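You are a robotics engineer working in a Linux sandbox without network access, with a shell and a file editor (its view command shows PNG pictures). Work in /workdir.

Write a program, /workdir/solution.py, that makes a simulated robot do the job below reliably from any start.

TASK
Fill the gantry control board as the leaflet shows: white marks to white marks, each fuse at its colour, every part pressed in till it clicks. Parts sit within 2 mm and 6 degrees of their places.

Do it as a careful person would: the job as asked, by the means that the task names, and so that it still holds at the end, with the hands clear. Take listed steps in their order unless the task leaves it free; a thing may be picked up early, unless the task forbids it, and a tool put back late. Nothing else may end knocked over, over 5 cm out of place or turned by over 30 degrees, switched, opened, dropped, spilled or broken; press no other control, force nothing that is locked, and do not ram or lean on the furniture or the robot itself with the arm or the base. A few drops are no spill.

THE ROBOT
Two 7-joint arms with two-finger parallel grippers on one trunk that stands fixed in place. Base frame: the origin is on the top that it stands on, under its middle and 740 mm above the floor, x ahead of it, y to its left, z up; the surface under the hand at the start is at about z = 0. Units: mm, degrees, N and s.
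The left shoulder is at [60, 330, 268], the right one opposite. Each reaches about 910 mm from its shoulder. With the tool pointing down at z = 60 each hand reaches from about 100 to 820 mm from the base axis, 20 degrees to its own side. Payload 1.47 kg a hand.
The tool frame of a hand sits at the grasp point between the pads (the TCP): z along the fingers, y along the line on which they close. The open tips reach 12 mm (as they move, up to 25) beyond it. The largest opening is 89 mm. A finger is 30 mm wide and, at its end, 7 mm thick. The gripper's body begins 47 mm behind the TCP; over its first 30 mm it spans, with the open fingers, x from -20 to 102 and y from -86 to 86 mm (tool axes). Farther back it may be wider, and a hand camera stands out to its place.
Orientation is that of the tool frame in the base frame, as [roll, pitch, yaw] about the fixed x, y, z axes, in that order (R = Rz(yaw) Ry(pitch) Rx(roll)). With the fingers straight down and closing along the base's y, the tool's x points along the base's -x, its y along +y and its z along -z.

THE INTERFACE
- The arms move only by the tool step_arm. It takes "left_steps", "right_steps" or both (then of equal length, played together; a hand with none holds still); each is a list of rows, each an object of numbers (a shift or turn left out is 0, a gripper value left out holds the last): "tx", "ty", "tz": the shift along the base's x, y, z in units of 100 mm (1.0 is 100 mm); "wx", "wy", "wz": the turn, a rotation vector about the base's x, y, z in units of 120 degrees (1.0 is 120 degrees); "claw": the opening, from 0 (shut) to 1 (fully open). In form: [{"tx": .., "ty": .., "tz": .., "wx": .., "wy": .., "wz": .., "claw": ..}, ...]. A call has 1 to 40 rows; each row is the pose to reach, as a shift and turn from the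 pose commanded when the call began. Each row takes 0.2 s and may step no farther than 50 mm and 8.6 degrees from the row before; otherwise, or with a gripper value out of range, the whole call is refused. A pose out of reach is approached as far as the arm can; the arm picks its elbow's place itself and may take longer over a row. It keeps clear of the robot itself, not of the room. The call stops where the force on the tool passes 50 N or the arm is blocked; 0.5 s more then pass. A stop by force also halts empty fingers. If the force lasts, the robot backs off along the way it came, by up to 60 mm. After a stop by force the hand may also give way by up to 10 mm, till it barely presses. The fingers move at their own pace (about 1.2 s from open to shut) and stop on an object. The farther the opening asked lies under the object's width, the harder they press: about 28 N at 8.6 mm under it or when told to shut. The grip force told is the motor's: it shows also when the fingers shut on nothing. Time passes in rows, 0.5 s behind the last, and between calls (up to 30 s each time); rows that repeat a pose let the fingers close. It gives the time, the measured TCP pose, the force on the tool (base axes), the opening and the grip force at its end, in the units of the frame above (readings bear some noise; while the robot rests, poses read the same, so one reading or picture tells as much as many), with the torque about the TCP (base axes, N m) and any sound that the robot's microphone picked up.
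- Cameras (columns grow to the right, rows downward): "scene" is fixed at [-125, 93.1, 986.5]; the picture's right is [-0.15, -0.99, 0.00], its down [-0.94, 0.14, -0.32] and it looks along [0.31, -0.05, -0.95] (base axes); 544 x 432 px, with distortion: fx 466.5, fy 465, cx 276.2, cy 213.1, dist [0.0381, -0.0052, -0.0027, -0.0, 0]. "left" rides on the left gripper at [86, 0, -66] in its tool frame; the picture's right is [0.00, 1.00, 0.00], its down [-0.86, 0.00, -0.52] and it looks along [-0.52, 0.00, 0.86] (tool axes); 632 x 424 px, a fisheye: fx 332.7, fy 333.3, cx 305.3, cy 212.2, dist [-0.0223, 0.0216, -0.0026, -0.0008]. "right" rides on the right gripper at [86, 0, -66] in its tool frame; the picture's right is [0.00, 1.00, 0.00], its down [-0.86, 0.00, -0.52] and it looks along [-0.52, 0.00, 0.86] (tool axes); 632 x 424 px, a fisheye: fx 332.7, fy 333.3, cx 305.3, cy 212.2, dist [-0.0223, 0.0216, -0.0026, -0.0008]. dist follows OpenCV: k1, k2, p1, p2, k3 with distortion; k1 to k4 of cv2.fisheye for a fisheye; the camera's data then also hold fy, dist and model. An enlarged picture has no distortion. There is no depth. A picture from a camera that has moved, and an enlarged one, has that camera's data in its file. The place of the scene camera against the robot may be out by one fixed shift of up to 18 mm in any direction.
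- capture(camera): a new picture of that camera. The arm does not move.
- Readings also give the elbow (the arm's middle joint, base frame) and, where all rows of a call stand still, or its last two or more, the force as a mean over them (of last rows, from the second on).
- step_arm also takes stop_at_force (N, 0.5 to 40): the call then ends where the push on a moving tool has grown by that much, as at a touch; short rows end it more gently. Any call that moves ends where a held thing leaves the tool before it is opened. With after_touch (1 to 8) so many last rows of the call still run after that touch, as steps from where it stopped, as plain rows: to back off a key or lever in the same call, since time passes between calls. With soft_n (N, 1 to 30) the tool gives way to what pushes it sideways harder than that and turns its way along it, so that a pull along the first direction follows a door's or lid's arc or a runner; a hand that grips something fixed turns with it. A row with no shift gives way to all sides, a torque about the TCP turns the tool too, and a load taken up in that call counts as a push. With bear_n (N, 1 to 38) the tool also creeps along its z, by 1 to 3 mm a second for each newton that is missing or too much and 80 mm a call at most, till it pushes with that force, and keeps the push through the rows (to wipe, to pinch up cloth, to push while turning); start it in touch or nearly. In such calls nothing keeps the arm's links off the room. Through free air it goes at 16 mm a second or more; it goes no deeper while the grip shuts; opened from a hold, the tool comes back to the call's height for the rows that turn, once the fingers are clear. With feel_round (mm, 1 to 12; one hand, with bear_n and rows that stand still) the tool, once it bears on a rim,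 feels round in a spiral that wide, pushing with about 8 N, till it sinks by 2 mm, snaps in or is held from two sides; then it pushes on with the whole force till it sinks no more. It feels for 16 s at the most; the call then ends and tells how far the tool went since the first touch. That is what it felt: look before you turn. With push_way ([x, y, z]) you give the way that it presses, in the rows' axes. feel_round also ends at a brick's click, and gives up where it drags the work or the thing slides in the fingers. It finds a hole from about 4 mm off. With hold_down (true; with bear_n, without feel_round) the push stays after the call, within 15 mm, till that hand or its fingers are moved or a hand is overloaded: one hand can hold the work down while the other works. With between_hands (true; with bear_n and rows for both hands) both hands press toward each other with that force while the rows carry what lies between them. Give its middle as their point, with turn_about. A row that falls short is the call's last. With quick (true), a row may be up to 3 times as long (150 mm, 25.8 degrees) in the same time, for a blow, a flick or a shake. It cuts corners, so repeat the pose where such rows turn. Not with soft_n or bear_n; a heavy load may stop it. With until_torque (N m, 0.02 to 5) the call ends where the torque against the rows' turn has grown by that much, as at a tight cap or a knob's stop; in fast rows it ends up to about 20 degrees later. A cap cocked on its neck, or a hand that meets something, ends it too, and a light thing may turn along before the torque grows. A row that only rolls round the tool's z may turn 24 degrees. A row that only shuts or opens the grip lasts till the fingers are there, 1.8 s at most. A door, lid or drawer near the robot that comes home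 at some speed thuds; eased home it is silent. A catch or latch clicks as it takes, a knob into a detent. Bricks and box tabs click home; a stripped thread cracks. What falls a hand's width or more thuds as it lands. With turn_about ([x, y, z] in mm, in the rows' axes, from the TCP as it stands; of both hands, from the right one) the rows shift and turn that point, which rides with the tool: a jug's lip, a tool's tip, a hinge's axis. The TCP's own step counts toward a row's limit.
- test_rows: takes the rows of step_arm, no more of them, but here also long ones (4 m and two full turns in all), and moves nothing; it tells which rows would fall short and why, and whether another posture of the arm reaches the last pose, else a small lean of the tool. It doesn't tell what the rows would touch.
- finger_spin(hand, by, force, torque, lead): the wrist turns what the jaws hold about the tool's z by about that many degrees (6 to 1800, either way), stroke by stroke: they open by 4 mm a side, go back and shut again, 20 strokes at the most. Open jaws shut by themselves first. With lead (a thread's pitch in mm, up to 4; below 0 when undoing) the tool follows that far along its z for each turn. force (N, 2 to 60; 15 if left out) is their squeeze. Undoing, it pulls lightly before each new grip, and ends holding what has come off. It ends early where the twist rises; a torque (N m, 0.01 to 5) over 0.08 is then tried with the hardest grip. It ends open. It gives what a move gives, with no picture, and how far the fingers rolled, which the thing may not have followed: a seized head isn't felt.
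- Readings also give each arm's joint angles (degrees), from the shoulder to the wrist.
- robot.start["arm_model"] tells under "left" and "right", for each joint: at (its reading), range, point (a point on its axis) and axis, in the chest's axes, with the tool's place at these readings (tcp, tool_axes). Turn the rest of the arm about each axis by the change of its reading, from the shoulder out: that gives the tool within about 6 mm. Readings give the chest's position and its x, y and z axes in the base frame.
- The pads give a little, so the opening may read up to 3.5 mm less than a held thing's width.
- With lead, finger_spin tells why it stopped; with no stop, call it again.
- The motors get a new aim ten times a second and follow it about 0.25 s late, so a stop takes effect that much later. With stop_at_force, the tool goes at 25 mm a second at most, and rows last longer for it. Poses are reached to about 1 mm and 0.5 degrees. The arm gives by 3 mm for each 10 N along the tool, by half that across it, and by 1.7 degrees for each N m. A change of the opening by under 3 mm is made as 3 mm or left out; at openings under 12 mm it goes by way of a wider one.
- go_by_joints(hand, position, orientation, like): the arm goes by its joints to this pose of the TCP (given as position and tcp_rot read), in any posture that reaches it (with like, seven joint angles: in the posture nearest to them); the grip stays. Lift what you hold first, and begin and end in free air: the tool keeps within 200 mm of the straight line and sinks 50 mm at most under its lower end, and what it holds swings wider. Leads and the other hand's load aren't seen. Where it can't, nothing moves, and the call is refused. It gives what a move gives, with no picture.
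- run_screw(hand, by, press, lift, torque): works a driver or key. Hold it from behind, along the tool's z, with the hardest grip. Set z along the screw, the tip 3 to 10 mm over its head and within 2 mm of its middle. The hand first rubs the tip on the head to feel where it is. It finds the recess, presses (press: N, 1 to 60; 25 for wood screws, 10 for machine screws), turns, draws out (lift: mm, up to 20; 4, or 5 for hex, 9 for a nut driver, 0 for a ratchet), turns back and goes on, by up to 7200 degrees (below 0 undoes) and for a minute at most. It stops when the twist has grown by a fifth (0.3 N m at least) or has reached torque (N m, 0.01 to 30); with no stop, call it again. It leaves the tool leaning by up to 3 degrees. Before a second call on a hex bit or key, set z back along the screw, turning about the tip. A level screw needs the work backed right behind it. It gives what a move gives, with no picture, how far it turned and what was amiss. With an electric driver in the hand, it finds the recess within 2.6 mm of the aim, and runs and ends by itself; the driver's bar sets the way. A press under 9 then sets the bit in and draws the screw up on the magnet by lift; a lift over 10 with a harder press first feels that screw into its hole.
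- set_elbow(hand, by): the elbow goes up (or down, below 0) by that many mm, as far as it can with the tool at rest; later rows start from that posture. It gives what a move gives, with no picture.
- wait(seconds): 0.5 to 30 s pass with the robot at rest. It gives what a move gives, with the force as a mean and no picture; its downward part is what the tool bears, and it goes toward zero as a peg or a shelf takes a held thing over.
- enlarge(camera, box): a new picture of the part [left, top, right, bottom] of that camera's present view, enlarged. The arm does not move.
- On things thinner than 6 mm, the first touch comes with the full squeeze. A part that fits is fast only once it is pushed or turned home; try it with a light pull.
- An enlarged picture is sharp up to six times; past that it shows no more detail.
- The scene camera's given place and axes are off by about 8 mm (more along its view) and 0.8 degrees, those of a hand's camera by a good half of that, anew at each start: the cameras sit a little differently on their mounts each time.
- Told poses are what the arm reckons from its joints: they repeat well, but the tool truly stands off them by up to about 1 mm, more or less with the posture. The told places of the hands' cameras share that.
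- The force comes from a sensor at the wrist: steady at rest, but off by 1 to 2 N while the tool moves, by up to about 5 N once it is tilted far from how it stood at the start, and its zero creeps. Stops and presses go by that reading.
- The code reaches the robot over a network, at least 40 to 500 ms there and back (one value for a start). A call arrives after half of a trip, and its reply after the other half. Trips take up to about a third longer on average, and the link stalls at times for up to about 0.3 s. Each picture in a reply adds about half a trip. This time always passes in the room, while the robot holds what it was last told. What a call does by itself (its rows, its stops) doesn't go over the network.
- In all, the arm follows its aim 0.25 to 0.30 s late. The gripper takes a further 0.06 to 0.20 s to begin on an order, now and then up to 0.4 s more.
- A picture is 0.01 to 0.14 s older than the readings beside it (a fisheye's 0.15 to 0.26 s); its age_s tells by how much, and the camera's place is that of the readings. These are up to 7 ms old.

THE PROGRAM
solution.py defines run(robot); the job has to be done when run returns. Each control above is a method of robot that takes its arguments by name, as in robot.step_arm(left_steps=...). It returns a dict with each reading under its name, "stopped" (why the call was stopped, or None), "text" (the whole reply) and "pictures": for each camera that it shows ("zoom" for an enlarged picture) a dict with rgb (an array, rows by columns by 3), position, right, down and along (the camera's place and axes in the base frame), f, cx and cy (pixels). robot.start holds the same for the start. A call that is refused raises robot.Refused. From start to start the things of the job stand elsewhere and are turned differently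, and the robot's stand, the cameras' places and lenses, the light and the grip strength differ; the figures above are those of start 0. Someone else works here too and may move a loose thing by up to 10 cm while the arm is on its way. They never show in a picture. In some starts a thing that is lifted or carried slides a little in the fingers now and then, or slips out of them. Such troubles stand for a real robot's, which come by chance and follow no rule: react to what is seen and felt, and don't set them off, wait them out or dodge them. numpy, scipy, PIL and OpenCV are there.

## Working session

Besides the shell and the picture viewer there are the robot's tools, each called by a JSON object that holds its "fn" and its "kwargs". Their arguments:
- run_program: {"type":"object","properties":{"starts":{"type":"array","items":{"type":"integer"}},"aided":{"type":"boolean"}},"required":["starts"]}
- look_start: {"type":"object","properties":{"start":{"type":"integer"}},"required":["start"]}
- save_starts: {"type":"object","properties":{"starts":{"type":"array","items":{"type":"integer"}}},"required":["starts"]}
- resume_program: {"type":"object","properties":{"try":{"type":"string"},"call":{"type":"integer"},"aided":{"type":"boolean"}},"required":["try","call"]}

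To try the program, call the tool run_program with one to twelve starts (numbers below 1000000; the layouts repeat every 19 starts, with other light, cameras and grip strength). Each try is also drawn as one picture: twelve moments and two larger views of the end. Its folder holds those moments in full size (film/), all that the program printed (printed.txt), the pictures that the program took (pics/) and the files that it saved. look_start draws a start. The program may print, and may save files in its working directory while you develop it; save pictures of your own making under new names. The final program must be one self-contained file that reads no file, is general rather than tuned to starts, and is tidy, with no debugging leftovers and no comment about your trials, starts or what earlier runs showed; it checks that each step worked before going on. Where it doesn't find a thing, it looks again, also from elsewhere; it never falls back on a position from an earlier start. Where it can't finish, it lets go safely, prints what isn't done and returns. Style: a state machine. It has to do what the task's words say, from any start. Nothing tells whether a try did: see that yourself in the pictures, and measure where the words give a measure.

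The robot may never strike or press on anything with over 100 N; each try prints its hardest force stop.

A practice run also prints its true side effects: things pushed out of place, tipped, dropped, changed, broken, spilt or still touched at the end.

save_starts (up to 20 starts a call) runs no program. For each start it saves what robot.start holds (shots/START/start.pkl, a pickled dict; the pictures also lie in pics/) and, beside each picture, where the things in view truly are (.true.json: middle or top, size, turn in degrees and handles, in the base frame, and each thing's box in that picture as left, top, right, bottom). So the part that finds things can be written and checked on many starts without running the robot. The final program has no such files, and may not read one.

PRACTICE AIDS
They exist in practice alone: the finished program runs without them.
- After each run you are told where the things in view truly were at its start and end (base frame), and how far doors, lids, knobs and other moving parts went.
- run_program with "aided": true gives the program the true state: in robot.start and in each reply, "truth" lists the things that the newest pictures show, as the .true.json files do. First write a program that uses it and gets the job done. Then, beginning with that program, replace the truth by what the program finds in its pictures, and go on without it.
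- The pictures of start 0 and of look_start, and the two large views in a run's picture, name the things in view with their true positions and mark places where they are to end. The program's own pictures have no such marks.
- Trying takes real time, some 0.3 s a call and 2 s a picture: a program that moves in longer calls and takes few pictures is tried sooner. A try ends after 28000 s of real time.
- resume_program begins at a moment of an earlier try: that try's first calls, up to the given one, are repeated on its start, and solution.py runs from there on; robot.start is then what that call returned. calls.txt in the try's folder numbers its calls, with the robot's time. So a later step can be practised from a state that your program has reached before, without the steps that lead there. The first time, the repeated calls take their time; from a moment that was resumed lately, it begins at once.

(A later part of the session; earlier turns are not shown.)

```bash
cd /workdir; cat src/a_geometry.py src/b_shape.py src/c_kit.py
```

```text
"""Fill the gantry control board as its leaflet shows.

Parts are found by colour and measured by fitting their shapes to the edges in
the hand cameras' pictures. A part that lies on its side is passed from hand to
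hand, so that every part goes into its socket from straight above. Lengths are
in mm, angles in degrees unless a name says otherwise, poses are 4 x 4 matrices.
"""
import itertools
import warnings
from dataclasses import dataclass, field, replace
from functools import partial

import cv2
import numpy as np
from scipy.optimize import least_squares
from scipy.spatial.transform import Rotation

X, Y, Z = np.eye(3)


# ---------------------------------------------------------------- geometry

def unit(v):
    v = np.asarray(v, float)
    return v / np.maximum(np.linalg.norm(v, axis=-1, keepdims=True), 1e-12)


def norm(v):
    return float(np.linalg.norm(v))


def frame(rotation=None, position=(0, 0, 0)):
    pose = np.eye(4)
    if rotation is not None:
        pose[:3, :3] = rotation
    pose[:3, 3] = position
    return pose


def shift(x=0.0, y=0.0, z=0.0):
    return frame(None, (x, y, z))


def turn(axis, degrees):
    return frame(cv2.Rodrigues(unit(axis) * np.radians(degrees))[0])


def axes(x, z, position=(0, 0, 0)):
    """The pose with this z axis and its x axis as near to x as can be."""
    z = unit(z)
    y = unit(np.cross(z, x))
    return frame(np.column_stack([np.cross(y, z), y, z]), position)


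def inverse(pose):
    return frame(pose[:3, :3].T, -pose[:3, :3].T @ pose[:3, 3])


def apply(pose, points):
    return np.asarray(points, float) @ pose[:3, :3].T + pose[:3, 3]


def squared_up(matrix):
    left, _, right = np.linalg.svd(matrix)
    return left @ right


def twist(step):
    """A pose from three shifts and a rotation vector in degrees."""
    return frame(cv2.Rodrigues(np.radians(step[3:6]))[0], step[:3])


def untwist(pose):
    return np.r_[pose[:3, 3], Rotation.from_matrix(pose[:3, :3]).as_rotvec(degrees=True)]


def gap(a, b):
    """How far two poses are apart, in mm and in degrees."""
    step = untwist(inverse(a) @ b)
    return norm(step[:3]), norm(step[3:])


def moved(pose, by):
    """The pose shifted along the base's axes."""
    return frame(None, by) @ pose


def placed(pose, position):
    return frame(pose[:3, :3], position)


def heading(v):
    return float(np.degrees(np.arctan2(v[1], v[0])))


def level(degrees):
    return np.array([np.cos(np.radians(degrees)), np.sin(np.radians(degrees)), 0.0])


def lean(v):
    """The angle between a direction and straight up."""
    return float(np.degrees(np.arccos(np.clip(unit(v)[2], -1, 1))))


def wrap(degrees):
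    return (degrees + 180.0) % 360.0 - 180.0


# ------------------------------------------------------------------ shapes

SHARP, SMOOTH, PAINT, BRIGHT, DARK = range(5)

# Colours as they show beside a table top of even grey.
PALETTE = {'table': (120, 120, 120), 'white': (215, 210, 195), 'metal': (180, 176, 168), 'pins': (120, 112, 90),
           'black': (50, 50, 48), 'navy': (45, 58, 125), 'shadow': (14, 24, 56), 'purple': (88, 45, 115),
           'green': (55, 135, 70), 'laminate': (35, 95, 55), 'brown': (105, 64, 38), 'pink': (210, 135, 150),
           'yellow': (205, 170, 45), 'blue': (50, 100, 185), 'red': (190, 45, 42), 'print': (95, 94, 90)}


def about(width, middle=0.0):
    return middle - width / 2, middle + width / 2


def block(x, y, z):
    """A box as one row: its middle, its half sizes and its nine axis figures."""
    spans = np.array([x, y, z], float)
    return np.r_[spans.mean(1), np.ptp(spans, axis=1) / 2, np.eye(3).ravel()]


def posed(pose, boxes):
    boxes = np.atleast_2d(boxes)
    return np.c_[apply(pose, boxes[:, :3]), boxes[:, 3:6], (pose[:3, :3] @ boxes[:, 6:].reshape(-1, 3, 3)).reshape(-1, 9)]


def box_gaps(first, second):
    """The distance, at least, between each pair of boxes; below 0 where they overlap."""
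    a, b = first[:, 6:].reshape(-1, 1, 3, 3), second[:, 6:].reshape(1, -1, 3, 3)
    half_a, half_b = first[:, None, 3:6], second[None, :, 3:6]
    rotation = a.transpose(0, 1, 3, 2) @ b
    size = np.abs(rotation)
    offset = ((second[None, :, :3] - first[:, None, :3])[..., None, :] @ a)[..., 0, :]
    along_a = np.abs(offset) - half_a - (size * half_b[..., None, :]).sum(-1)
    along_b = np.abs((offset[..., None] * rotation).sum(-2)) - half_b - (size * half_a[..., None]).sum(-2)
    p, q = [1, 2, 0], [2, 0, 1]
    across = (np.abs(offset[..., q, None] * rotation[..., p, :] - offset[..., p, None] * rotation[..., q, :])
              - half_a[..., p, None] * size[..., q, :] - half_a[..., q, None] * size[..., p, :]
              - half_b[..., None, p] * size[..., q] - half_b[..., None, q] * size[..., p])
    length = np.sqrt(np.maximum(1 - rotation ** 2, 1e-9))
    across = np.where(length > 0.05, across / length, -np.inf).max((-1, -2))
    apart = [np.where(g.max(-1) > 0, np.linalg.norm(np.maximum(g, 0), axis=-1), g.max(-1)) for g in (along_a, along_b)]
    return np.maximum(np.maximum(*apart), across)


def point_gaps(points, boxes):
    """The distance of each point from each box."""
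    local = ((points[:, None] - boxes[None, :, :3])[..., None, :] @ boxes[:, 6:].reshape(-1, 3, 3))[..., 0, :]
    return np.linalg.norm(np.maximum(np.abs(local) - boxes[:, 3:6], 0), axis=-1)


class Shape:
    """Convex solids with flat marks on them, and sample points along their edges."""

    def __init__(self):
        self.lines, self.faces, self.solids, self.corners, self.bumps = [], [], [], [], []

    def prism(self, colour, outline, bottom, top, radius=0.0, smooth=False, foot=True):
        """An upright solid on a counter-clockwise outline. Its edges are rounded by radius; a smooth
        solid has a sharp foot, and upright edges that show only in its silhouette."""
        outline = np.asarray(outline, float)
        low = np.c_[outline, np.full(len(outline), bottom)]
        high = np.c_[outline, np.full(len(outline), top)]
        walls = unit(np.cross(np.roll(low, -1, 0) - low, Z))
        faces, lower_radius = [(high, Z, colour), (low, -Z, colour)], 0.0 if smooth else radius
        for i, wall in enumerate(walls):
            j = (i + 1) % len(walls)
            self.lines.append((high[i], high[j], wall, Z, radius, SHARP))
            self.lines.append((low[i], high[i] - smooth * radius * Z, wall, walls[i - 1], lower_radius,
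                               SMOOTH if smooth else SHARP))
            if foot:
                self.lines.append((low[i], low[j], wall, -Z, lower_radius, SHARP))
            faces.append((np.array([low[i], low[j], high[j], high[i]]), wall, colour))
        self.faces.append(faces)
        limits = np.r_[(walls * low).sum(1), top - smooth * radius, -bottom]
        self.solids.append((np.vstack([walls, Z, -Z]), limits - 0.45 * lower_radius))
        self.corners.append(np.vstack([low, high]))
        return self

    def box(self, colour, x, y, z, **options):
        return self.prism(colour, [(x[0], y[0]), (x[1], y[0]), (x[1], y[1]), (x[0], y[1])], *z, **options)

    def bump(self, x, y, z):
        """A box that is in the fingers' way but has no clear edges."""
        self.bumps.append(block(x, y, z))
        return self

    def cylinder(self, colour, size, z, at=(0, 0), sides=24, **options):
        outline = [size / 2 * level(a)[:2] + at for a in np.arange(sides) * 360 / sides]
        return self.prism(colour, outline, *z, smooth=True, **options)

    def patch(self, colour, corners, normal, outlined=(0, 1, 2, 3)):
        """A flat mark on a face of the solid that was added last."""
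        corners = np.asarray(corners, float)
        kind = {'white': BRIGHT, 'black': DARK, 'shadow': DARK}.get(colour, PAINT)
        for i in outlined:
            a, b = corners[i], corners[(i + 1) % len(corners)]
            out = unit(np.cross(b - a, normal))
            self.lines.append((a, b, normal, out * np.sign(out @ (a - corners.mean(0))), 0.0, kind))
        self.faces[-1].append((corners, normal, colour))
        return self

    def mark(self, colour, x, y, z, facing=1, **options):
        """A rectangular mark; one of x, y and z is a number, the others are spans."""
        spans = [x, y, z]
        flat = next(i for i in range(3) if np.isscalar(spans[i]))
        a, b = (i for i in range(3) if i != flat)
        corners = np.full((4, 3), float(spans[flat]))
        corners[:, a] = np.array(spans[a])[[0, 1, 1, 0]]
        corners[:, b] = np.array(spans[b])[[0, 0, 1, 1]]
        return self.patch(colour, corners, facing * np.eye(3)[flat], **options)

    def finish(self, spacing=1.0):
        """Lay out the sample points and the tables that the other methods use."""
        a, b, first, second, radius, kind = (np.array(column) for column in zip(*self.lines))
        count = np.maximum(1, (np.linalg.norm(b - a, axis=1) / spacing - 0.7).astype(int))
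        self.line = np.repeat(np.arange(len(a)), count)
        self.share = np.concatenate([(np.arange(n) + 1.0) / (n + 1) for n in count])
        self.points = a[self.line] + (b - a)[self.line] * self.share[:, None]
        self.tangent = unit(b - a)[self.line]
        self.first, self.second = first[self.line], second[self.line]
        self.radius, self.kind = radius[self.line], kind[self.line]
        self.normals = np.vstack([normals for normals, _ in self.solids])
        self.offsets = np.concatenate([offsets for _, offsets in self.solids])
        self.starts = np.cumsum([0] + [len(offsets) for _, offsets in self.solids[:-1]])
        self.boxes = np.array([block(*zip(c.min(0), c.max(0))) for c in self.corners] + self.bumps)
        self.hull = np.vstack(self.corners)
        self.low, self.high = self.hull.min(0), self.hull.max(0)
        self.middle, self.span = (self.low + self.high) / 2, norm(self.high - self.low) / 2
        faces = [(solid, *face) for solid, faces in enumerate(self.faces) for face in faces]
        self.face_solid = np.array([face[0] for face in faces])
        self.face_corners = np.vstack([face[1] for face in faces])
        self.face_starts = np.cumsum([0] + [len(face[1]) for face in faces])
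        self.face_normals = np.array([face[2] for face in faces])
        self.face_colours = np.array([PALETTE[face[3]] for face in faces], float)
        return self

    def hides(self, points, eye):
        """Which of these points the solids hide from an eye (all in the shape's frame)."""
        rays = eye - points
        distance = np.linalg.norm(rays, axis=1, keepdims=True)
        depth = (self.offsets - 0.05 - points @ self.normals.T).astype(np.float32)
        slope = (rays / distance @ self.normals.T).astype(np.float32)
        slope[np.abs(slope) < 1e-6] = 1e-6
        reach = depth / slope
        enter = np.maximum.reduceat(np.where(slope < 0, reach, 0), self.starts, axis=1)
        leave = np.minimum.reduceat(np.where(slope > 0, reach, np.inf), self.starts, axis=1)
        return (np.maximum(enter, 0) + 0.1 < np.minimum(leave, distance)).any(1)

    def edges_from(self, eye):
        """The edge samples that show from an eye: their numbers, places and weights."""
        rays = unit(eye - self.points)
        first, second = (self.first * rays).sum(1), (self.second * rays).sum(1)
        outline = (first > 0) != (second > 0)
        crease = (first > 0.1) & (second > 0.1) & (self.kind == SHARP)
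        index = np.flatnonzero(np.where(self.kind >= PAINT, first > 0.2, outline | crease))
        corner = (self.first + self.second)[index]
        side = unit(np.cross(self.tangent[index], rays[index]))
        side *= np.sign((side * corner).sum(1))[:, None]
        side[crease[index]] = unit(corner[crease[index]])
        points = self.points[index] + self.radius[index, None] * (side - corner)
        weight = np.where(crease[index], np.where(self.radius[index] > 0, 0.15, 0.5), 1.0)
        free = ~self.hides(points, eye)
        return index[free], points[free], weight[free]

    def paint(self, canvas, pixels, eye, values):
        """Draw the faces that turn toward an eye (in the shape's frame), given their corners' pixels."""
        pixels = np.round(16 * np.clip(pixels, -3000, 3000)).astype(np.int32)
        front = ((eye - self.face_corners[self.face_starts[:-1]]) * self.face_normals).sum(1) > 0
        away = np.abs(eye[2] - self.boxes[:, 2]) + 0.01 * np.linalg.norm(eye - self.boxes[:, :3], axis=1)
        order = np.argsort(-away[self.face_solid], kind='stable')
        for i in order[front[order]]:
            cv2.fillConvexPoly(canvas, pixels[self.face_starts[i]:self.face_starts[i + 1]], values[i], cv2.LINE_8, 4)
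        return canvas


# ----------------------------------------------------------------- the kit
# A part's frame has its origin where it bears on its socket and, once it is
# seated, the board's axes. The board's frame lies on the table under its middle.

@dataclass(frozen=True)
class Hold:
    """Two opposite faces to grip: the axis across them, how far apart they are,
    their middle and their half sizes. A spare hold only serves to move the part."""
    axis: int
    width: float
    middle: tuple
    half: tuple
    spare: bool = False

    @property
    def points(self):
        grid = np.array(list(itertools.product(np.linspace(-0.92, 0.92, 12), repeat=2)))
        return self.middle + np.insert(grid, self.axis, 0, axis=1) * self.half

    @property
    def area(self):
        return 4 * np.delete(self.half, self.axis).prod()


@dataclass(eq=False)
class Kind:
    name: str
    shape: Shape
    colours: tuple
    holds: list
    rests: list
    grip_depth: float
    turns: tuple = (0,)
    round: bool = False


def processor_kind():
    shape = Shape().box('navy', about(50), about(22.1), (2.5, 4)).mark('white', (-24.35, -20.85), about(11.8), 4)
    for y in (-7.65, 7.65):
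        shape.mark('pins', about(39), about(1, y), 4, outlined=()).bump(about(39), about(1, y), (4, 5.3))
    shape.box('metal', about(26, -1), about(12), (4, 12.9), radius=0.5)
    shape.box('metal', (18.4, 24.7), about(7.7), (4, 7.6), radius=0.8)
    for y in (-7.65, 7.65):
        shape.box('pins', about(39), about(0.7, y), (-6, 0))
    holds = [Hold(1, 12, (-1, 0, 8.5), (13, 0, 4.4)), Hold(0, 26, (-1, 0, 10.5), (0, 6, 2.4), True),
             Hold(1, 22.1, (0, 0, 2), (25, 0, 2), True)]
    return Kind('processor', shape.finish(), ('navy',), holds, [Z], 6.8)


def driver_kind():
    shape = Shape().box('purple', about(23), about(20.2), (2.45, 4)).mark('white', (-10.7, -7.4), about(11.7), 4)
    for y in (-7.6, 7.6):
        shape.mark('pins', about(18.9), about(1, y), 4, outlined=()).bump(about(18.9), about(1, y), (4, 5.3))
    shape.box('blue', about(13.8, 1.5), about(12.25), (4, 6.5)).mark('shadow', about(13.8, 1.5), about(12), 6.5, outlined=())
    for y in (np.arange(5) - 2) * 2.77:
        shape.box('blue', about(13.8, 1.5), about(1.17, y), (6.5, 16.8), foot=False)
        for side in (-1, 1):
            if side * y < 5:
                shape.mark('shadow', about(13.8, 1.5), y + 0.585 * side, (6.5, 16.8), side, outlined=())
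    for y in (-7.6, 7.6):
        shape.box('pins', about(18.9), about(0.7, y), (-6, 0))
    holds = [Hold(1, 12.25, (1.5, 0, 10.4), (6.9, 0, 6.4)), Hold(0, 13.8, (1.5, 0, 10.4), (0, 6.1, 6.4)),
             Hold(1, 20.2, (0, 0, 2), (11.5, 0, 2), True), Hold(0, 23, (0, 0, 2), (0, 10, 2), True)]
    return Kind('driver', shape.finish(0.8), ('purple', 'blue'), holds, [Z], 10.0)


def terminal_kind():
    shape = Shape().box('green', about(13), about(22), (0, 15.9), radius=0.7)
    shape.mark('white', (-5.87, -3.73), about(19.2), 15.9).mark('white', -6.5, about(19.2), (10.6, 15), -1)
    for y in (np.arange(4) - 1.5) * 5.08:
        shape.mark('black', (3.04, 5.6), about(3.75, y), 15.9).mark('black', 6.5, about(3.75, y), (4, 11.05))
        shape.patch('white', [1.72 * level(a) + (-1.5, y, 15.9) for a in range(0, 360, 45)], Z, outlined=range(8))
    shape.prism('green', [(-3.3, -9), (1, -9), (3.5, -6.5), (3.5, 6.5), (1, 9), (-3.3, 9)], -8, 0)
    holds = [Hold(1, 22, (0, 0, 8), (6.5, 0, 8)), Hold(0, 13, (0, 0, 8), (0, 11, 8))]
    return Kind('terminal block', shape.finish(0.8), ('green',), holds, [Z, X, -X], 11.0)


def capacitor_kind():
    shape = Shape().cylinder('brown', 18, (0, 32), sides=36, radius=1.8)
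    stripe = [9.12 * level(a) for a in np.linspace(-126, -54, 7)]
    for i, (a, b) in enumerate(zip(stripe, stripe[1:])):
        shape.patch('white', [a + 0.3 * Z, b + 0.3 * Z, b + 30.4 * Z, a + 30.4 * Z], unit(a + b),
                    outlined={0: (3,), 5: (1,)}.get(i, ()))
    shape.patch('metal', [7.25 * level(a) + 32 * Z for a in range(0, 360, 12)], Z, outlined=range(30))
    shape.cylinder('metal', 3.0, (-7, 0), (0, 4), sides=8).cylinder('metal', 1.8, (-7, 0), (0, -4), sides=8)
    holds = [Hold(1, 18, (0, 0, 15.5), (3, 0, 15.5))]
    rests = [level(a) for a in range(0, 360, 45)]
    return Kind('capacitor', shape.finish(0.8), ('brown',), holds, rests, 17.0, round=True)


def fuse_kind(colour):
    shape = Shape().box(colour, about(19), about(5.4), (0, 12.9), radius=0.5)
    for x in (-4.75, 4.75):
        shape.box('metal', about(5.4, x), about(0.7), (-6.95, 0))
    holds = [Hold(0, 19, (0, 0, 6.5), (0, 2.7, 6.4)), Hold(1, 5.4, (0, 0, 6.5), (9.5, 0, 6.4)),
             Hold(2, 19.85, (0, 0, 3), (7.5, 2.7, 0), True)]
    return Kind(colour + ' fuse', shape.finish(0.6), (colour,), holds, [Y], 8.0, turns=(0, 180))


def relay_kind():
    shape = Shape().box('black', about(27), about(27), (0, 25), radius=1.2).mark('white', (-11.9, -8.1), about(20.2), 25)
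    shape.mark('print', (0, 4), about(20), 25, outlined=())
    for y in (-8.45, 8.45):
        shape.box('pins', about(6.3), about(0.8, y), (-10, 0))
    shape.box('pins', about(0.8, 8.45), about(6.3), (-10, 0)).box('pins', about(6.3, -8.5), about(0.8), (-10, 0))
    holds = [Hold(1, 27, (0, 0, 12.5), (13.5, 0, 12.5)), Hold(0, 27, (0, 0, 12.5), (0, 13.5, 12.5))]
    return Kind('relay', shape.finish(), ('black',), holds, [Z], 15.0)


PROCESSOR, DRIVER, TERMINAL, CAPACITOR, RELAY = (
    make() for make in (processor_kind, driver_kind, terminal_kind, capacitor_kind, relay_kind))
YELLOW_FUSE, BLUE_FUSE, RED_FUSE = (fuse_kind(colour) for colour in ('yellow', 'blue', 'red'))
KINDS = [PROCESSOR, DRIVER, TERMINAL, CAPACITOR, YELLOW_FUSE, BLUE_FUSE, RED_FUSE, RELAY]
BOARD_TOP = 12.0


@dataclass(eq=False)
class Socket:
    name: str
    kind: Kind
    place: tuple
    size: tuple
    colour: str
    mark: tuple

    @property
    def seat(self):
        return shift(*self.place, BOARD_TOP + self.size[2])


# In the order of the leaflet's steps. A mark is its colour, offset and size.
SOCKETS = [
    Socket('PROCESSOR', PROCESSOR, (22, -98), (46, 21, 8), 'black', ('white', (-27.6, 0), (3.55, 21.2))),
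    *(Socket('DRIVER ' + name, DRIVER, (6, y), (25, 21, 8), 'black', ('white', (-17, 0), (3.55, 21.2)))
      for name, y in zip('XYZ', (85, 37, -11))),
    *(Socket('MOTOR ' + name, TERMINAL, (56, y), (13, 24, 10), 'green', ('white', (-11, 0), (3.55, 21.2)))
      for name, y in zip('XYZ', (85, 37, -11))),
    Socket('2200 uF', CAPACITOR, (32, -54), (20.8, 20.8, 9), 'white', ('white', (0, -15), (14.4, 3.2))),
    *(Socket(name, kind, (-50, y), (22, 9, 8.6), 'black', (kind.colours[0], (-16.2, 0), (4.5, 14.2)))
      for name, kind, y in (('20 A', YELLOW_FUSE, -74), ('15 A', BLUE_FUSE, -44), ('10 A', RED_FUSE, -14))),
    *(Socket('RELAY ' + name, RELAY, (-48, y), (30, 30, 12), 'white', ('white', (-19.6, 0), (3.55, 21.2)))
      for name, y in zip('AB', (88, 36))),
]


def board_shape(spacing):
    shape = Shape().box('laminate', about(160), about(240), (BOARD_TOP - 1.6, BOARD_TOP + 0.25), foot=False)
    for socket in SOCKETS:
        colour, offset, size = socket.mark
        shape.mark(colour, *(about(s, p + o) for s, p, o in zip(size, socket.place, offset)), BOARD_TOP + 0.25)
    for socket in SOCKETS:
        (x, y), height = socket.place, (BOARD_TOP, BOARD_TOP + socket.size[2])
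        if socket.kind.round:
            shape.cylinder(socket.colour, socket.size[0], height, (x, y), foot=False)
        else:
            shape.box(socket.colour, about(socket.size[0], x), about(socket.size[1], y), height, foot=False)
    return shape.finish(spacing)


BOARD, COARSE_BOARD = board_shape(1.2), board_shape(3.0)
BOARD_BOXES = np.vstack([BOARD.boxes[1:], block(about(160), about(240), (0, BOARD_TOP)),
                         block(about(166), about(251), (0, 4.5)),
                         *(block(about(7, x), about(7, y), (0, 8)) for x in (-44, 44) for y in (-122.5, 122.5)),
                         *(block(about(6, x), about(6, y), (0, BOARD_TOP + 3)) for x in (-75, 75) for y in (-115, 115))])
HOLDER = Shape().box('pink', about(96), about(132), (0, 16), radius=0.6).finish(3.0)

# The leaflet's frame lies under the middle of its lower edge; the card leans back along x.
CARD_LEAN, CARD_SIZE = 30.0, (306.0, 420.0)
CARD_IN_LEAFLET = turn(Y, CARD_LEAN - 90)
CARD = Shape().box('white', (0, CARD_SIZE[0]), about(CARD_SIZE[1]), (-2, 0)).finish(6.0)
LEAFLET_BOXES = np.vstack([posed(CARD_IN_LEAFLET, block((0, CARD_SIZE[0]), about(CARD_SIZE[1] + 4), (-90, 3))),
                           block((60, 195), about(CARD_SIZE[1] + 4), (0, 80))])
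```

```bash
cd /workdir; cat src/d_vision.py src/e_body.py
```

```text
# ------------------------------------------------------------------ vision

class View:
    """An undistorted picture with its camera's pose in the base frame."""

    def __init__(self, picture, camera, blockers=()):
        self.rgb = picture['rgb']
        self.f, self.centre = picture['f'], np.array([picture['cx'], picture['cy']])
        self.camera = camera
        self.blockers = list(blockers)
        self.size = np.array(self.rgb.shape[1::-1])
        self.smooth = cv2.GaussianBlur(self.rgb.astype(np.float32), (0, 0), 0.8)

    @property
    def eye(self):
        return self.camera[:3, 3]

    def project(self, points):
        local = apply(inverse(self.camera), points)
        return self.f * local[..., :2] / np.maximum(local[..., 2:], 1e-3) + self.centre

    def rays(self, pixels):
        flat = (np.asarray(pixels, float) - self.centre) / self.f
        return np.concatenate([flat, np.ones_like(flat[..., :1])], -1) @ self.camera[:3, :3].T

    def at_height(self, pixels, z):
        rays = self.rays(pixels)
        return self.eye + rays * (z - self.eye[2]) / np.minimum(rays[..., 2:], -1e-3)

    def scale(self, point):
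        """Pixels for each mm at this point."""
        return self.f / max(apply(inverse(self.camera), point)[2], 1.0)

    def shows(self, points, margin=3):
        """Which points lie in the picture with nothing known in front of them."""
        pixels = self.project(points)
        seen = ((pixels > margin) & (pixels < self.size - 1 - margin)).all(1)
        for shape, pose in self.blockers:
            if seen.any():
                back = inverse(pose)
                seen[seen] = ~shape.hides(apply(back, points[seen]), apply(back, self.eye))
        return seen

    def outlines_before(self, point):
        """The pixels of the corners of each known solid that is nearer than a point."""
        ray, distance = unit(point - self.eye), norm(point - self.eye)
        for shape, pose in self.blockers:
            if norm(np.cross(apply(pose, shape.middle) - self.eye, ray)) < shape.span + 0.3 * distance:
                for corners in (apply(pose, corners) for corners in shape.corners):
                    if norm(corners.mean(0) - self.eye) < distance and ((corners - self.eye) @ self.camera[:3, 2]).min() > 5:
                        yield self.project(corners)

    def sample(self, image, pixels):
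        return cv2.remap(image, pixels.astype(np.float32), None, cv2.INTER_LINEAR,
                         borderMode=cv2.BORDER_REPLICATE)


def told_camera(picture):
    rotation = np.column_stack([picture['right'], picture['down'], picture['along']])
    return frame(squared_up(rotation), picture['position'])


class Edges:
    """A shape's edge samples in one view, each with the picture's edges that cross its normal."""

    def __init__(self, view, shape, pose, reach):
        index, points, weight = shape.edges_from(apply(inverse(pose), view.eye))
        seen = view.shows(apply(pose, points))
        self.view, self.index, self.points, self.weight = view, index[seen], points[seen], weight[seen]
        self.scale = view.scale(apply(pose, self.points.mean(0) if seen.any() else shape.middle))
        if not seen.any():
            return
        world = apply(pose, self.points)
        self.pixels = view.project(world)
        along = unit(view.project(world + 0.1 * shape.tangent[self.index] @ pose[:3, :3].T) - self.pixels)
        self.normal = along[:, ::-1] * (1, -1)
        outward = view.project(world + 0.1 * shape.second[self.index] @ pose[:3, :3].T) - self.pixels
        self.normal *= np.where((self.normal * outward).sum(1) < 0, -1, 1)[:, None]
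        half = int(np.ceil(reach * self.scale)) + 3
        steps = np.arange(-half, half + 1)
        line = self.pixels[:, None] + steps[:, None] * self.normal[:, None]
        profile = sum(view.sample(view.smooth, line + aside * along[:, None]) for aside in (-1.5, 0, 1.5)) / 3
        slope = (profile[:, 2:] - profile[:, :-2]) / 2
        strength = np.linalg.norm(slope, axis=2)
        kind, rising = shape.kind[self.index, None], slope.sum(2) > 0
        wrong_way = ((kind == BRIGHT) & rising) | ((kind == DARK) & ~rising)
        before, here, after = strength[:, :-2], strength[:, 1:-1], strength[:, 2:]
        peak = (here > before) & (here >= after) & (here > 2.0) & ~wrong_way[:, 1:-1]
        self.offsets = steps[2:-2] + 0.5 * (before - after) / np.minimum(before - 2 * here + after, -1e-6)
        relative = here / np.maximum((here * peak).max(1, keepdims=True), 1e-6)
        self.quality = peak * np.minimum(here / 6.0, 1.0) * np.minimum(0.25 + 1.5 * relative, 1.0)

    def match(self, pose, width):
        """For each sample at this pose: how far off its best edge lies (mm), and that match's worth."""
        now = ((self.view.project(apply(pose, self.points)) - self.pixels) * self.normal).sum(1)
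        error = (self.offsets - now[:, None]) / self.scale
        worth = self.quality / (1 + (error / max(width, 0.6 / self.scale)) ** 2) ** 2
        best = (np.arange(len(error)), worth.argmax(1))
        return error[best], worth[best]

    def slopes(self, pose):
        """How each sample moves along its normal (mm) with a twist of the shape in its own frame."""
        to_camera = inverse(self.view.camera) @ pose
        local = apply(to_camera, self.points)
        pull = np.c_[self.normal, -(self.normal * local[:, :2]).sum(1) / local[:, 2]]
        pull = (pull * self.view.f / local[:, 2:] / self.scale) @ to_camera[:3, :3]
        return np.c_[pull, np.radians(np.cross(self.points, pull))]


@dataclass
class Fit:
    pose: np.ndarray
    support: float
    information: np.ndarray
    count: int


def fit_edges(views, shape, pose, stiffness, reaches=(2.5, 1.2, 0.5), anchor=None):
    """Move a shape till its edges lie on those of the pictures. The stiffness
    (6 x 6, in the shape's frame) ties it to the anchor, by default its first pose."""
    anchor = pose if anchor is None else anchor
    information, support, count = np.zeros((6, 6)), 0.0, 0
    for reach in reaches:
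        found = [edges for edges in (Edges(view, shape, pose, reach) for view in views) if len(edges.index)]
        count = sum(len(edges.index) for edges in found)
        if count < 12:
            return Fit(pose, 0.0, information, count)
        for width in reach * np.array([0.8, 0.55, 0.4, 0.3]):
            information, push = np.zeros((6, 6)), np.zeros(6)
            for edges in found:
                error, worth = edges.match(pose, width)
                slopes = edges.slopes(pose)
                weighted = slopes.T * (worth * edges.weight / (0.1 + 0.6 * width) ** 2)
                information += weighted @ slopes
                push += weighted @ error
            astray = untwist(inverse(anchor) @ pose)
            pose = pose @ twist(np.linalg.solve(information + stiffness, push - stiffness @ astray))
        support = (sum(edges.match(pose, 0.45)[1] @ edges.weight for edges in found)
                   / sum(edges.weight.sum() for edges in found))
    return Fit(pose, support, information, count)


def spring(shifts, turns, pose=None):
    """The stiffness that allows these shifts (mm) and turns (degrees), given along
    the axes of a frame in which the shape has this pose."""
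    stiffness = np.diag(1.0 / np.r_[np.broadcast_to(shifts, 3), np.broadcast_to(turns, 3)] ** 2)
    both = np.kron(np.eye(2), np.eye(3) if pose is None else pose[:3, :3])
    return both.T @ stiffness @ both


# ------------------------------------------------------- the robot's body

HANDS = ('left', 'right')
OTHER = {'left': 'right', 'right': 'left'}
SIDE = {'left': 1.0, 'right': -1.0}
FULL_OPENING = 89.0
PAD_HALF_WIDTH, FINGER_THICKNESS = 15.0, 7.0
CAMERA_IN_TOOL = frame(np.column_stack([Y, unit((-0.855, 0, -0.519)), unit((-0.519, 0, 0.855))]), (86, 0, -66))
MAST = np.array([block((-110, 44), about(80), (0, 45)), block((-110, 48), about(48), (0, 100)),
                 block((-200, 0), about(48), (0, 1100))])
TABLE = block((-300, 900), about(2000), (-100, 0))[None]


def tip_reach(opening):
    """How far the fingertips stand beyond the TCP."""
    return 25.1 - 50 + np.sqrt(50 ** 2 - ((opening - 22) / 2) ** 2)


def finger_boxes(narrow, wide):
    """The room that the fingers take between two openings, in the tool's frame."""
    tip, inner, outer = tip_reach(np.clip(22, narrow, wide)), narrow / 2, wide / 2
    spans = [(about(2 * PAD_HALF_WIDTH), FINGER_THICKNESS, (tip - 41, tip)), (about(17), 12.5, (tip - 36, tip - 4.5))]
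    return np.array([block(x, (side * inner, side * (outer + thickness)), z)
                     for x, thickness, z in spans for side in (1, -1)])


def palm_boxes(opening):
    """The gripper above its fingers, with the camera and the wrist, in the tool's frame."""
    return np.array([block(about(28), about(opening + 36), (-48, tip_reach(opening) - 34)),
                     block(about(18), about(104 + 0.8 * opening), (-88, -24)),
                     block((-26, 33), about(104), (-100, -44)), block((-37, 37), about(104), (-150, -100)),
                     block((-58, -26), about(42), (-120, -75)), block((72, 110), about(46), (-100, -55)),
                     block((30, 85), about(14), (-128, -85))])


def finger_shape(opening):
    """What the fingers hide from a camera."""
    shape = Shape()
    for box in np.vstack([finger_boxes(opening, opening), palm_boxes(opening)[1:3]]):
        shape.box('black', *zip(box[:3] - box[3:6] - 1.0, box[:3] + box[3:6] + 1.0))
    return shape.finish(1000.0)


class Arm:
    """The kinematics of one arm, and balls that stand for its links."""

    # Each ball: the joints before it, its place when all joints read 0 (from the
    # arm's foot, y toward the robot's middle) and its radius.
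    BALLS = ([(0, (0, 0, z), 73 if z < 60 else 66) for z in (10, 45, 85, 125, 160, 195)]
             + [(1, (0, y, z), 66) for y, z in ((0, 230), (-5, 270), (35, 268))]
             + [(2, (0, 72, z), 56) for z in (262, 305, 350, 395)] + [(2, (0, 15, 430), 56)]
             + [(3, (10, 0, 495), 52), (3, (52, 0, 561), 58), (4, (45, 55, 561), 50), (4, (45, -55, 561), 50)]
             + [(4, (-25, 0, z), 48) for z in (640, 690, 740)]
             + [(5, (-25, 0, 790), 48), (5, (-25, 0, 845), 58), (5, (-25, 35, 900), 48), (5, (-25, -35, 900), 48)]
             + [(6, (-101, 0, z), 46) for z in (880, 920, 960, 1000)])

    def __init__(self, hand, start):
        model, chest = start['arm_model'][hand], np.array(start['chest position'])
        self.limits = np.array(model['range'], float)
        self.points, self.axes = np.array(model['point']) + chest, unit(model['axis'])
        links = self.links(-np.array(model['at']))
        self.tool = links[7] @ frame(squared_up(np.array(model['tool_axes']).T), np.array(model['tcp']) + chest)
        self.points = np.array([apply(link, point) for link, point in zip(links, self.points)])
        self.axes = np.array([link[:3, :3] @ axis for link, axis in zip(links, self.axes)])
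        self.foot, self.side = self.points[0] * (1, 1, 0), SIDE[hand]
        self.ball_links = np.array([ball[0] for ball in self.BALLS])
        self.ball_places = np.array([ball[1] for ball in self.BALLS]) * (1, -self.side, 1) + self.foot
        self.radii = np.array([ball[2] for ball in self.BALLS], float)

    def links(self, joints):
        links = [np.eye(4)]
        for point, axis, angle in zip(self.points, self.axes, np.radians(joints)):
            rotation = cv2.Rodrigues(axis * angle)[0]
            links.append(links[-1] @ frame(rotation, point - rotation @ point))
        return np.array(links)

    def pose(self, joints):
        return self.links(joints)[7] @ self.tool

    def balls(self, joints):
        links = self.links(joints)[self.ball_links]
        return (links[:, :3, :3] @ self.ball_places[..., None])[..., 0] + links[:, :3, 3]

    def solve(self, pose, near=None):
        """Joint angles for a tool pose, well inside their limits, or None. Without
        angles to stay near, the elbow is up and the wrist as straight as it can be."""
        if near is not None:
            return self.settle(pose, np.array(near, float), False)
        wrist = pose[:3, 3] - 220 * pose[:3, 2] - self.foot
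        far = norm(wrist[:2])
        joints = np.array([-self.side * heading(wrist), (far - 330) / 8, 0, np.clip(215 - far / 4.5, 60, 170), 0, 50, 0])
        flange = self.links(joints)[4][:3, :3].T @ pose[:3, 2]
        options = []
        for roll, bend in itertools.product(range(-120, 121, 30), range(-20, 141, 20)):
            trial = np.r_[0, 0, 0, 0, roll, bend]
            direction = turn(self.axes[4], roll)[:3, :3] @ turn(self.axes[5], bend)[:3, :3] @ self.tool[:3, 2]
            options.append((direction @ flange - abs(roll) / 3000, trial[4], trial[5]))
        joints[4:6] = max(options)[1:]
        rest = self.pose(joints)[:3, :3].T @ pose[:3, 0]
        joints[6] = heading(rest) * np.sign(self.axes[6] @ self.tool[:3, 2])
        return self.settle(pose, joints, True)

    def settle(self, pose, joints, straighten):
        ease = np.array([1, 1, 0.5, 1, 0.8, 1, 1])
        for count in range(40):
            links = self.links(joints)
            now = links[7] @ self.tool
            error = np.r_[(pose - now)[:3, 3] / 300, cv2.Rodrigues(pose[:3, :3] @ now[:3, :3].T)[0].ravel()]
            shaping = straighten and count < 8
            if norm(error) < 1e-3 and not shaping:
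                inside = (joints > self.limits[:, 0] + (6, 4, 6, 8, 6, 4, 8)) & (joints < self.limits[:, 1] - (6, 4, 6, 3, 6, 4, 8))
                return joints if inside.all() else None
            spin = (links[:7, :3, :3] @ self.axes[..., None])[..., 0]
            pivots = (links[:7, :3, :3] @ self.points[..., None])[..., 0] + links[:7, :3, 3]
            slopes = np.c_[np.cross(spin, now[:3, 3] - pivots) / 300, spin].T * ease
            wish = -np.radians(joints) * (0, 0, 0.8, 0, 0.05, 0, 0) * shaping
            step = wish + slopes.T @ np.linalg.solve(slopes @ slopes.T + 1e-4 * np.eye(6), error - slopes @ wish)
            joints = joints + np.degrees(ease * step * min(1.0, 0.5 / max(np.abs(step).max(), 1e-9)))
            if straighten:
                joints[[0, 2, 4, 6]] = wrap(joints[[0, 2, 4, 6]])
        return None
```

```bash
cd /workdir; cat src/f_rig.py src/g_bench.py
```

```text
# ------------------------------------------------------------ the controls

class Trouble(Exception):
    """A step did not work as planned."""


class Stopped(Trouble):
    """A move was cut short by a force or by a part that left the fingers."""


def pose_arguments(pose):
    with warnings.catch_warnings():
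        warnings.simplefilter('ignore')
        angles = Rotation.from_matrix(pose[:3, :3]).as_euler('xyz', degrees=True)
    return {'position': pose[:3, 3].tolist(), 'orientation': angles.tolist()}


class Rig:
    """The robot's controls and cameras in terms of poses, and what it last reported."""

    def __init__(self, robot):
        self.robot, self.reading = robot, dict(robot.start)
        self.arms = {hand: Arm(hand, robot.start) for hand in HANDS}
        self.lenses = {hand: robot.start['pictures'][hand] for hand in HANDS}
        self.aim = {hand: self.tool(hand) for hand in HANDS}
        self.mount = {hand: inverse(self.tool(hand)) @ told_camera(self.lenses[hand]) for hand in HANDS}
        self.correction = {hand: np.eye(4) for hand in HANDS}
        self.at_rest, self.clicks = True, 0

    def tool(self, hand):
        rotation = Rotation.from_euler('xyz', self.reading[hand + '_tcp_rot'], degrees=True)
        return frame(rotation.as_matrix(), self.reading[hand + '_position'])

    def camera(self, hand):
        return self.tool(hand) @ self.mount[hand] @ self.correction[hand]

    def joints(self, hand):
        return np.array(self.reading[hand + '_joint angles'], float)

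    def opening(self, hand):
        return float(self.reading[hand + '_gripper_width'])

    def force(self, hand):
        return np.array(self.reading[hand + '_ft_force'], float)

    def call(self, control, **arguments):
        try:
            reply = getattr(self.robot, control)(**arguments)
        except self.robot.Refused as refusal:
            raise Trouble(f'{control} was refused: {refusal}') from None
        self.reading.update(reply)
        self.clicks += any(word in str(reply.get('heard')) for word in ('snap', 'click'))
        return reply

    def rest(self):
        if not self.at_rest:
            self.call('wait', seconds=0.5)
            self.at_rest = True

    def rows(self, hand, pose, pace):
        """The rows of a straight way from the commanded pose, of at most pace mm each."""
        start = self.aim[hand]
        way = untwist(frame(pose[:3, :3] @ start[:3, :3].T, (pose - start)[:3, 3]))
        count = int(np.clip(np.ceil(max(norm(way[:3]) / pace, norm(way[3:]) / 6)), 1, 36))
        scaled = way / np.repeat((100, 120), 3)
        return [dict(zip(('tx', 'ty', 'tz', 'wx', 'wy', 'wz'), (scaled * (i + 1) / count).tolist()))
                for i in range(count)]

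    def step(self, hand, rows, pose=None, **options):
        """Play rows that end at this pose. Tells why they were stopped, if they were."""
        stopped = self.call('step_arm', **{hand + '_steps': rows}, **options)['stopped']
        self.at_rest = False
        self.aim[hand] = self.tool(hand) if stopped or pose is None else pose
        return stopped

    def glide(self, hand, pose, pace=30.0):
        """Go straight to a pose through free air."""
        stopped = self.step(hand, self.rows(hand, pose, pace), pose)
        self.check_arrival(hand, pose, stopped)

    def feel(self, hand, pose, force=4.0, pace=4.0):
        """Go straight to a pose, but stop at a touch. Tells whether there was one."""
        stopped = self.step(hand, self.rows(hand, pose, pace), pose, stop_at_force=force)
        if not stopped:
            self.check_arrival(hand, pose, None)
        return bool(stopped)

    def bear(self, hand, force, rows, **options):
        """Press straight down with a force for a number of rows. Tells whether something clicked."""
        clicks = self.clicks
        self.step(hand, [{'tz': 0.0}] * rows, bear_n=force, push_way=(-Z).tolist(), **options)
        return self.clicks > clicks

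    def swing(self, hand, pose, joints):
        """Go to a pose by the joints."""
        stopped = self.call('go_by_joints', hand=hand, like=joints.tolist(), **pose_arguments(pose))['stopped']
        self.at_rest, self.aim[hand] = False, pose
        self.check_arrival(hand, pose, stopped)

    def check_arrival(self, hand, pose, stopped):
        distance, angle = gap(self.tool(hand), pose)
        if stopped or distance > 3.0 or angle > 2.0:
            self.aim[hand] = self.tool(hand)
            if stopped:
                raise Stopped(f'the {hand} hand was {stopped}')
            raise Trouble(f'the {hand} hand ends {distance:.0f} mm from its aim')

    def reaches(self, hand, pose):
        """Whether the robot can go straight to this pose without meeting itself."""
        reply = self.robot.test_rows(**{hand + '_steps': self.rows(hand, pose, 15.0)})
        return 'every row is in reach' in reply['text']

    def grip(self, hand, opening):
        """Open or shut the fingers, and tell how far apart they end."""
        row = {'claw': float(np.clip(opening / FULL_OPENING, 0, 1))}
        self.step(hand, [row, row], self.aim[hand])
        return self.opening(hand)

    def pixel(self, hand, point):
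        """Where a point shows in a hand's fisheye picture."""
        lens, local = self.lenses[hand], apply(inverse(self.camera(hand)), point)
        angle = np.arctan2(norm(local[:2]), local[2])
        bent = angle * (1 + np.asarray(lens['dist']) @ angle ** np.arange(2, 9, 2))
        return bent * unit(local[:2]) * (lens['f'], lens['fy']) + (lens['cx'], lens['cy'])

    def look(self, hand, point, radius):
        """An enlarged picture of what lies within a radius of a point."""
        self.rest()
        lens = self.lenses[hand]
        size = np.array(lens['rgb'].shape[1::-1])
        half = np.minimum(lens['f'] * np.arctan2(radius, norm(point - self.camera(hand)[:3, 3])), size / 2)
        middle = np.clip(self.pixel(hand, point), half, size - half)
        box = np.r_[middle - half, middle + half].round().astype(int).tolist()
        picture = self.call('enlarge', camera=hand, box=box)['pictures']['zoom']
        fingers = (finger_shape(self.opening(hand)), self.tool(hand))
        return View(picture, self.camera(hand), [fingers])


# ------------------------------------------------ the table and the way over it

@dataclass(eq=False)
class Part:
    kind: Kind
    pose: np.ndarray
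    worth: float = 1.0
    support: float = 1.0

    @property
    def middle(self):
        return apply(self.pose, self.kind.shape.middle)

    @property
    def boxes(self):
        return posed(self.pose, self.kind.shape.boxes)


@dataclass
class Bench:
    """What is known to be on the table."""
    board: np.ndarray = None
    leaflet: np.ndarray = None
    holder: np.ndarray = None
    loose: list = field(default_factory=list)
    doubtful: list = field(default_factory=list)
    seated: dict = field(default_factory=dict)

    def tall_things(self):
        unseen = block((380, 900), about(2000), (0, 270))
        return np.vstack([MAST, unseen if self.leaflet is None else posed(self.leaflet, LEAFLET_BOXES)])

    def floor(self, point):
        """The height of what a thing at this point would lie on."""
        for pose, half, height in ((self.board, (80, 120), BOARD_TOP), (self.holder, HOLDER.high[:2], HOLDER.high[2])):
            if pose is not None and (np.abs(apply(inverse(pose), point)[:2]) < half).all():
                return height
        return 0.0

    def grounded(self, part):
        """The part with its lowest point on the floor, if it seems to be near it."""
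        hull = apply(part.pose, part.kind.shape.hull)
        lowest = hull[hull[:, 2].argmin()]
        above = min((lowest[2] - floor for floor in (0.0, self.floor(lowest), self.floor(part.middle))), key=abs)
        return replace(part, pose=moved(part.pose, -above * Z)) if abs(above) < 3.5 else part

    def obstacles(self, but=None):
        boxes = [TABLE, self.tall_things()]
        boxes += [part.boxes for part in (*self.loose, *self.seated.values()) if part is not but]
        boxes += [posed(pose, own) for pose, own in ((self.board, BOARD_BOXES), (self.holder, HOLDER.boxes))
                  if pose is not None]
        return np.vstack(boxes)


def least_gap(boxes, obstacles, far=60.0):
    """The smallest gap between two sets of boxes, or far if it is larger."""
    near = (point_gaps(boxes[:, :3], obstacles) - np.linalg.norm(boxes[:, 3:6], axis=1)[:, None]) < far
    if not near.any():
        return far
    return min(far, box_gaps(boxes[near.any(1)], obstacles[near.any(0)]).min())


def ball_gap(first, first_radii, second, second_radii):
    return (np.linalg.norm(first[:, None] - second, axis=2) - first_radii[:, None] - second_radii).min()


def hand_boxes(opening):
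    return np.vstack([finger_boxes(opening, opening), palm_boxes(opening)])


class Mover:
    """Plans and makes the arms' moves through free air."""

    PARKED = np.array([-20.0, -30, 0, 130, 0, 80, 0])
    READY = np.array([30.0, -25, 0, 120, 0, 85, 0])
    AIR = 12.0
    CRUISING_HEIGHT = 60.0

    def __init__(self, rig, bench):
        self.rig, self.bench = rig, bench
        self.held = {hand: None for hand in HANDS}

    def body(self, hand):
        """The boxes of a hand and of what it holds, in the tool's frame."""
        boxes = hand_boxes(self.rig.opening(hand))
        return boxes if self.held[hand] is None else np.vstack([boxes, self.held[hand].boxes])

    def arm_room(self, hand, joints):
        """How far the links of an arm stay from the table and the tall things on it."""
        arm = self.rig.arms[hand]
        things = np.vstack([self.bench.tall_things(), block((-300, 900), about(2000), (-100, 35))])
        moving = arm.ball_links >= 3
        return (point_gaps(arm.balls(joints)[moving], things).min(1) - arm.radii[moving]).min()

    def own_room(self, hand, joints, body):
        """How far a hand and its forearm stay from that arm's foot and upper arm."""
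        arm = self.rig.arms[hand]
        balls, inner, outer = arm.balls(joints), arm.ball_links <= 2, arm.ball_links >= 5
        return min(ball_gap(balls[inner], arm.radii[inner], balls[outer], arm.radii[outer]),
                   (point_gaps(balls[inner], posed(arm.pose(joints), body)).min(1) - arm.radii[inner]).min())

    def room_between(self, hand, joints, body, other_joints, other_body):
        """How far the links of each arm stay from the other arm and its hand."""
        arm, other = self.rig.arms[hand], self.rig.arms[OTHER[hand]]
        balls, other_balls = arm.balls(joints), other.balls(other_joints)
        return min(ball_gap(balls, arm.radii, other_balls, other.radii),
                   (point_gaps(balls, posed(other.pose(other_joints), other_body)).min(1) - arm.radii).min(),
                   (point_gaps(other_balls, posed(arm.pose(joints), body)).min(1) - other.radii).min())

    def strain(self, hand, joints, body):
        """A cost for a posture that is near a joint's limit or near the arm itself."""
        limits = self.rig.arms[hand].limits
        spare = np.minimum(joints - limits[:, 0], limits[:, 1] - joints)
        cramped = np.maximum(0, 1 - spare / (30, 15, 30, 12, 30, 20, 35))
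        return 3 * (cramped ** 2).sum() + (max(0, 20 - self.own_room(hand, joints, body)) / 10) ** 2

    def posture(self, hand, pose, body):
        """Joint angles for a pose that keep the arm off the room, and their cost; or None."""
        joints = self.rig.arms[hand].solve(pose)
        if joints is None or self.arm_room(hand, joints) < self.AIR / 2:
            return None
        return joints, self.strain(hand, joints, body)

    def way_is_free(self, hand, start, end):
        """Whether the arm can swing between two postures clear of what is known. It also keeps above
        whatever else may lie on the table, but for a steep way up and down at the two ends."""
        arm, other = self.rig.arms[hand], OTHER[hand]
        body, other_body = self.body(hand), self.body(other)
        obstacles = np.vstack([self.bench.obstacles(), posed(self.rig.tool(other), other_body)])
        ends = [posed(arm.pose(joints), body) for joints in (start, end)]

        def room(joints):
            return min(least_gap(posed(arm.pose(joints), body), obstacles), self.arm_room(hand, joints),
                       self.room_between(hand, joints, body, self.rig.joints(other), other_body))

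        def high_enough(joints):
            boxes = posed(arm.pose(joints), body)
            allowed = [box_gaps(at, TABLE)[:, 0] - 10 + 1.2 * np.linalg.norm((boxes - at)[:, :2], axis=1) for at in ends]
            return (box_gaps(boxes, TABLE)[:, 0] > np.minimum(np.minimum(*allowed), self.CRUISING_HEIGHT)).all()

        needed = min(self.AIR, room(start) - 1, room(end) - 1)
        count = int(np.abs((end - start) * (1, 1, 1, 1, 0.6, 0.6, 0.3)).max() / 2.5) + 2
        return all(high_enough(joints) and room(joints) > needed for joints in np.linspace(start, end, count)[1:-1])

    def routes(self, hand, pose, joints):
        """Ways to a pose, the shortest first; each a list of (straight, pose, joints)."""
        arm, here, now = self.rig.arms[hand], self.rig.aim[hand], self.rig.joints(hand)
        heights = ((0, 0), (0, 50), (50, 0), (50, 50), (0, 120), (120, 0), (120, 120), (200, 200))
        for by_way, (up, down) in itertools.product((False, True), heights):
            top, over = moved(here, up * Z), moved(pose, down * Z)
            top_joints, over_joints = arm.solve(top, now) if up else now, arm.solve(over, joints)
            if top_joints is None or over_joints is None:
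                continue
            route = [(True, top, top_joints)] if up else []
            if by_way:
                ready = np.r_[self.READY[:6], (top_joints[6] + over_joints[6]) / 2]
                route.append((False, arm.pose(ready), ready))
            route.append((False, over, over_joints))
            yield route + ([(False, pose, joints)] if down else [])

    def travel(self, hand, pose, joints):
        """Take a hand to a pose in free air."""
        reason = 'no way is free'
        for _ in range(3):
            start = self.rig.joints(hand)
            for route in self.routes(hand, pose, joints):
                stops = [start] + [leg[2] for leg in route]
                if not all(self.way_is_free(hand, a, b) for a, b in zip(stops, stops[1:])):
                    continue
                try:
                    for straight, stop, stop_joints in route:
                        if straight:
                            self.rig.glide(hand, stop)
                        else:
                            self.rig.swing(hand, stop, stop_joints)
                    return
                except Stopped:
                    raise
                except Trouble as trouble:
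                    reason = trouble
                    if np.abs(self.rig.joints(hand) - start).max() > 1:
                        break
            else:
                break
        raise Trouble(f'the {hand} hand cannot get there ({reason})')

    def park(self, hand):
        now = self.rig.joints(hand)
        joints = np.r_[self.PARKED[:6], np.clip(now[6], -60, 60)]
        if np.abs(now - joints).max() > 8:
            self.travel(hand, self.rig.arms[hand].pose(joints), joints)

    def sight_is_free(self, hand, joints, eye, target):
        line = np.linspace(target, eye, 16)[1:-2]
        arms = [(self.rig.arms[hand], joints), (self.rig.arms[OTHER[hand]], self.rig.joints(OTHER[hand]))]
        things = MAST if self.bench.leaflet is None else self.bench.tall_things()
        return (point_gaps(line, things).min() > 5
                and all(ball_gap(line, np.zeros(len(line)), arm.balls(at), arm.radii) > 10 for arm, at in arms))

    def face(self, hand, target, distance, slants=(0, 15, 30), bearings=range(0, 360, 60), rolls=range(0, 360, 45)):
        """Turn a hand's camera on a point from a distance. It looks down at one of the
        slants, from one of the bearings; a roll is the heading of the picture's rows."""
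        self.park(OTHER[hand])
        body, now, obstacles = self.body(hand), self.rig.joints(hand), self.bench.obstacles()
        options = []
        for slant in slants:
            if len(options) > 2 and min(option[0] for option in options) < slant / 10:
                break
            for bearing, roll in itertools.product(bearings if slant else (0,), rolls):
                eye = target + distance * unit(Z + np.tan(np.radians(slant)) * level(bearing))
                pose = axes(level(roll), target - eye, eye) @ turn(X, 6) @ inverse(CAMERA_IN_TOOL)
                posture = least_gap(posed(pose, body), obstacles) > self.AIR and self.posture(hand, pose, body)
                if posture and self.own_room(hand, posture[0], body) > 25:
                    joints, strain = posture
                    hidden = not self.sight_is_free(hand, joints, eye, target)
                    options.append((strain + np.abs(joints - now).max() / 200 + slant / 10 + 5 * hidden, pose, joints))
        for _, pose, joints in sorted(options, key=lambda option: option[0])[:3]:
            try:
                return self.travel(hand, pose, joints)
            except Trouble:
                continue
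        raise Trouble(f'the {hand} camera cannot be turned on {target.round()}')
```

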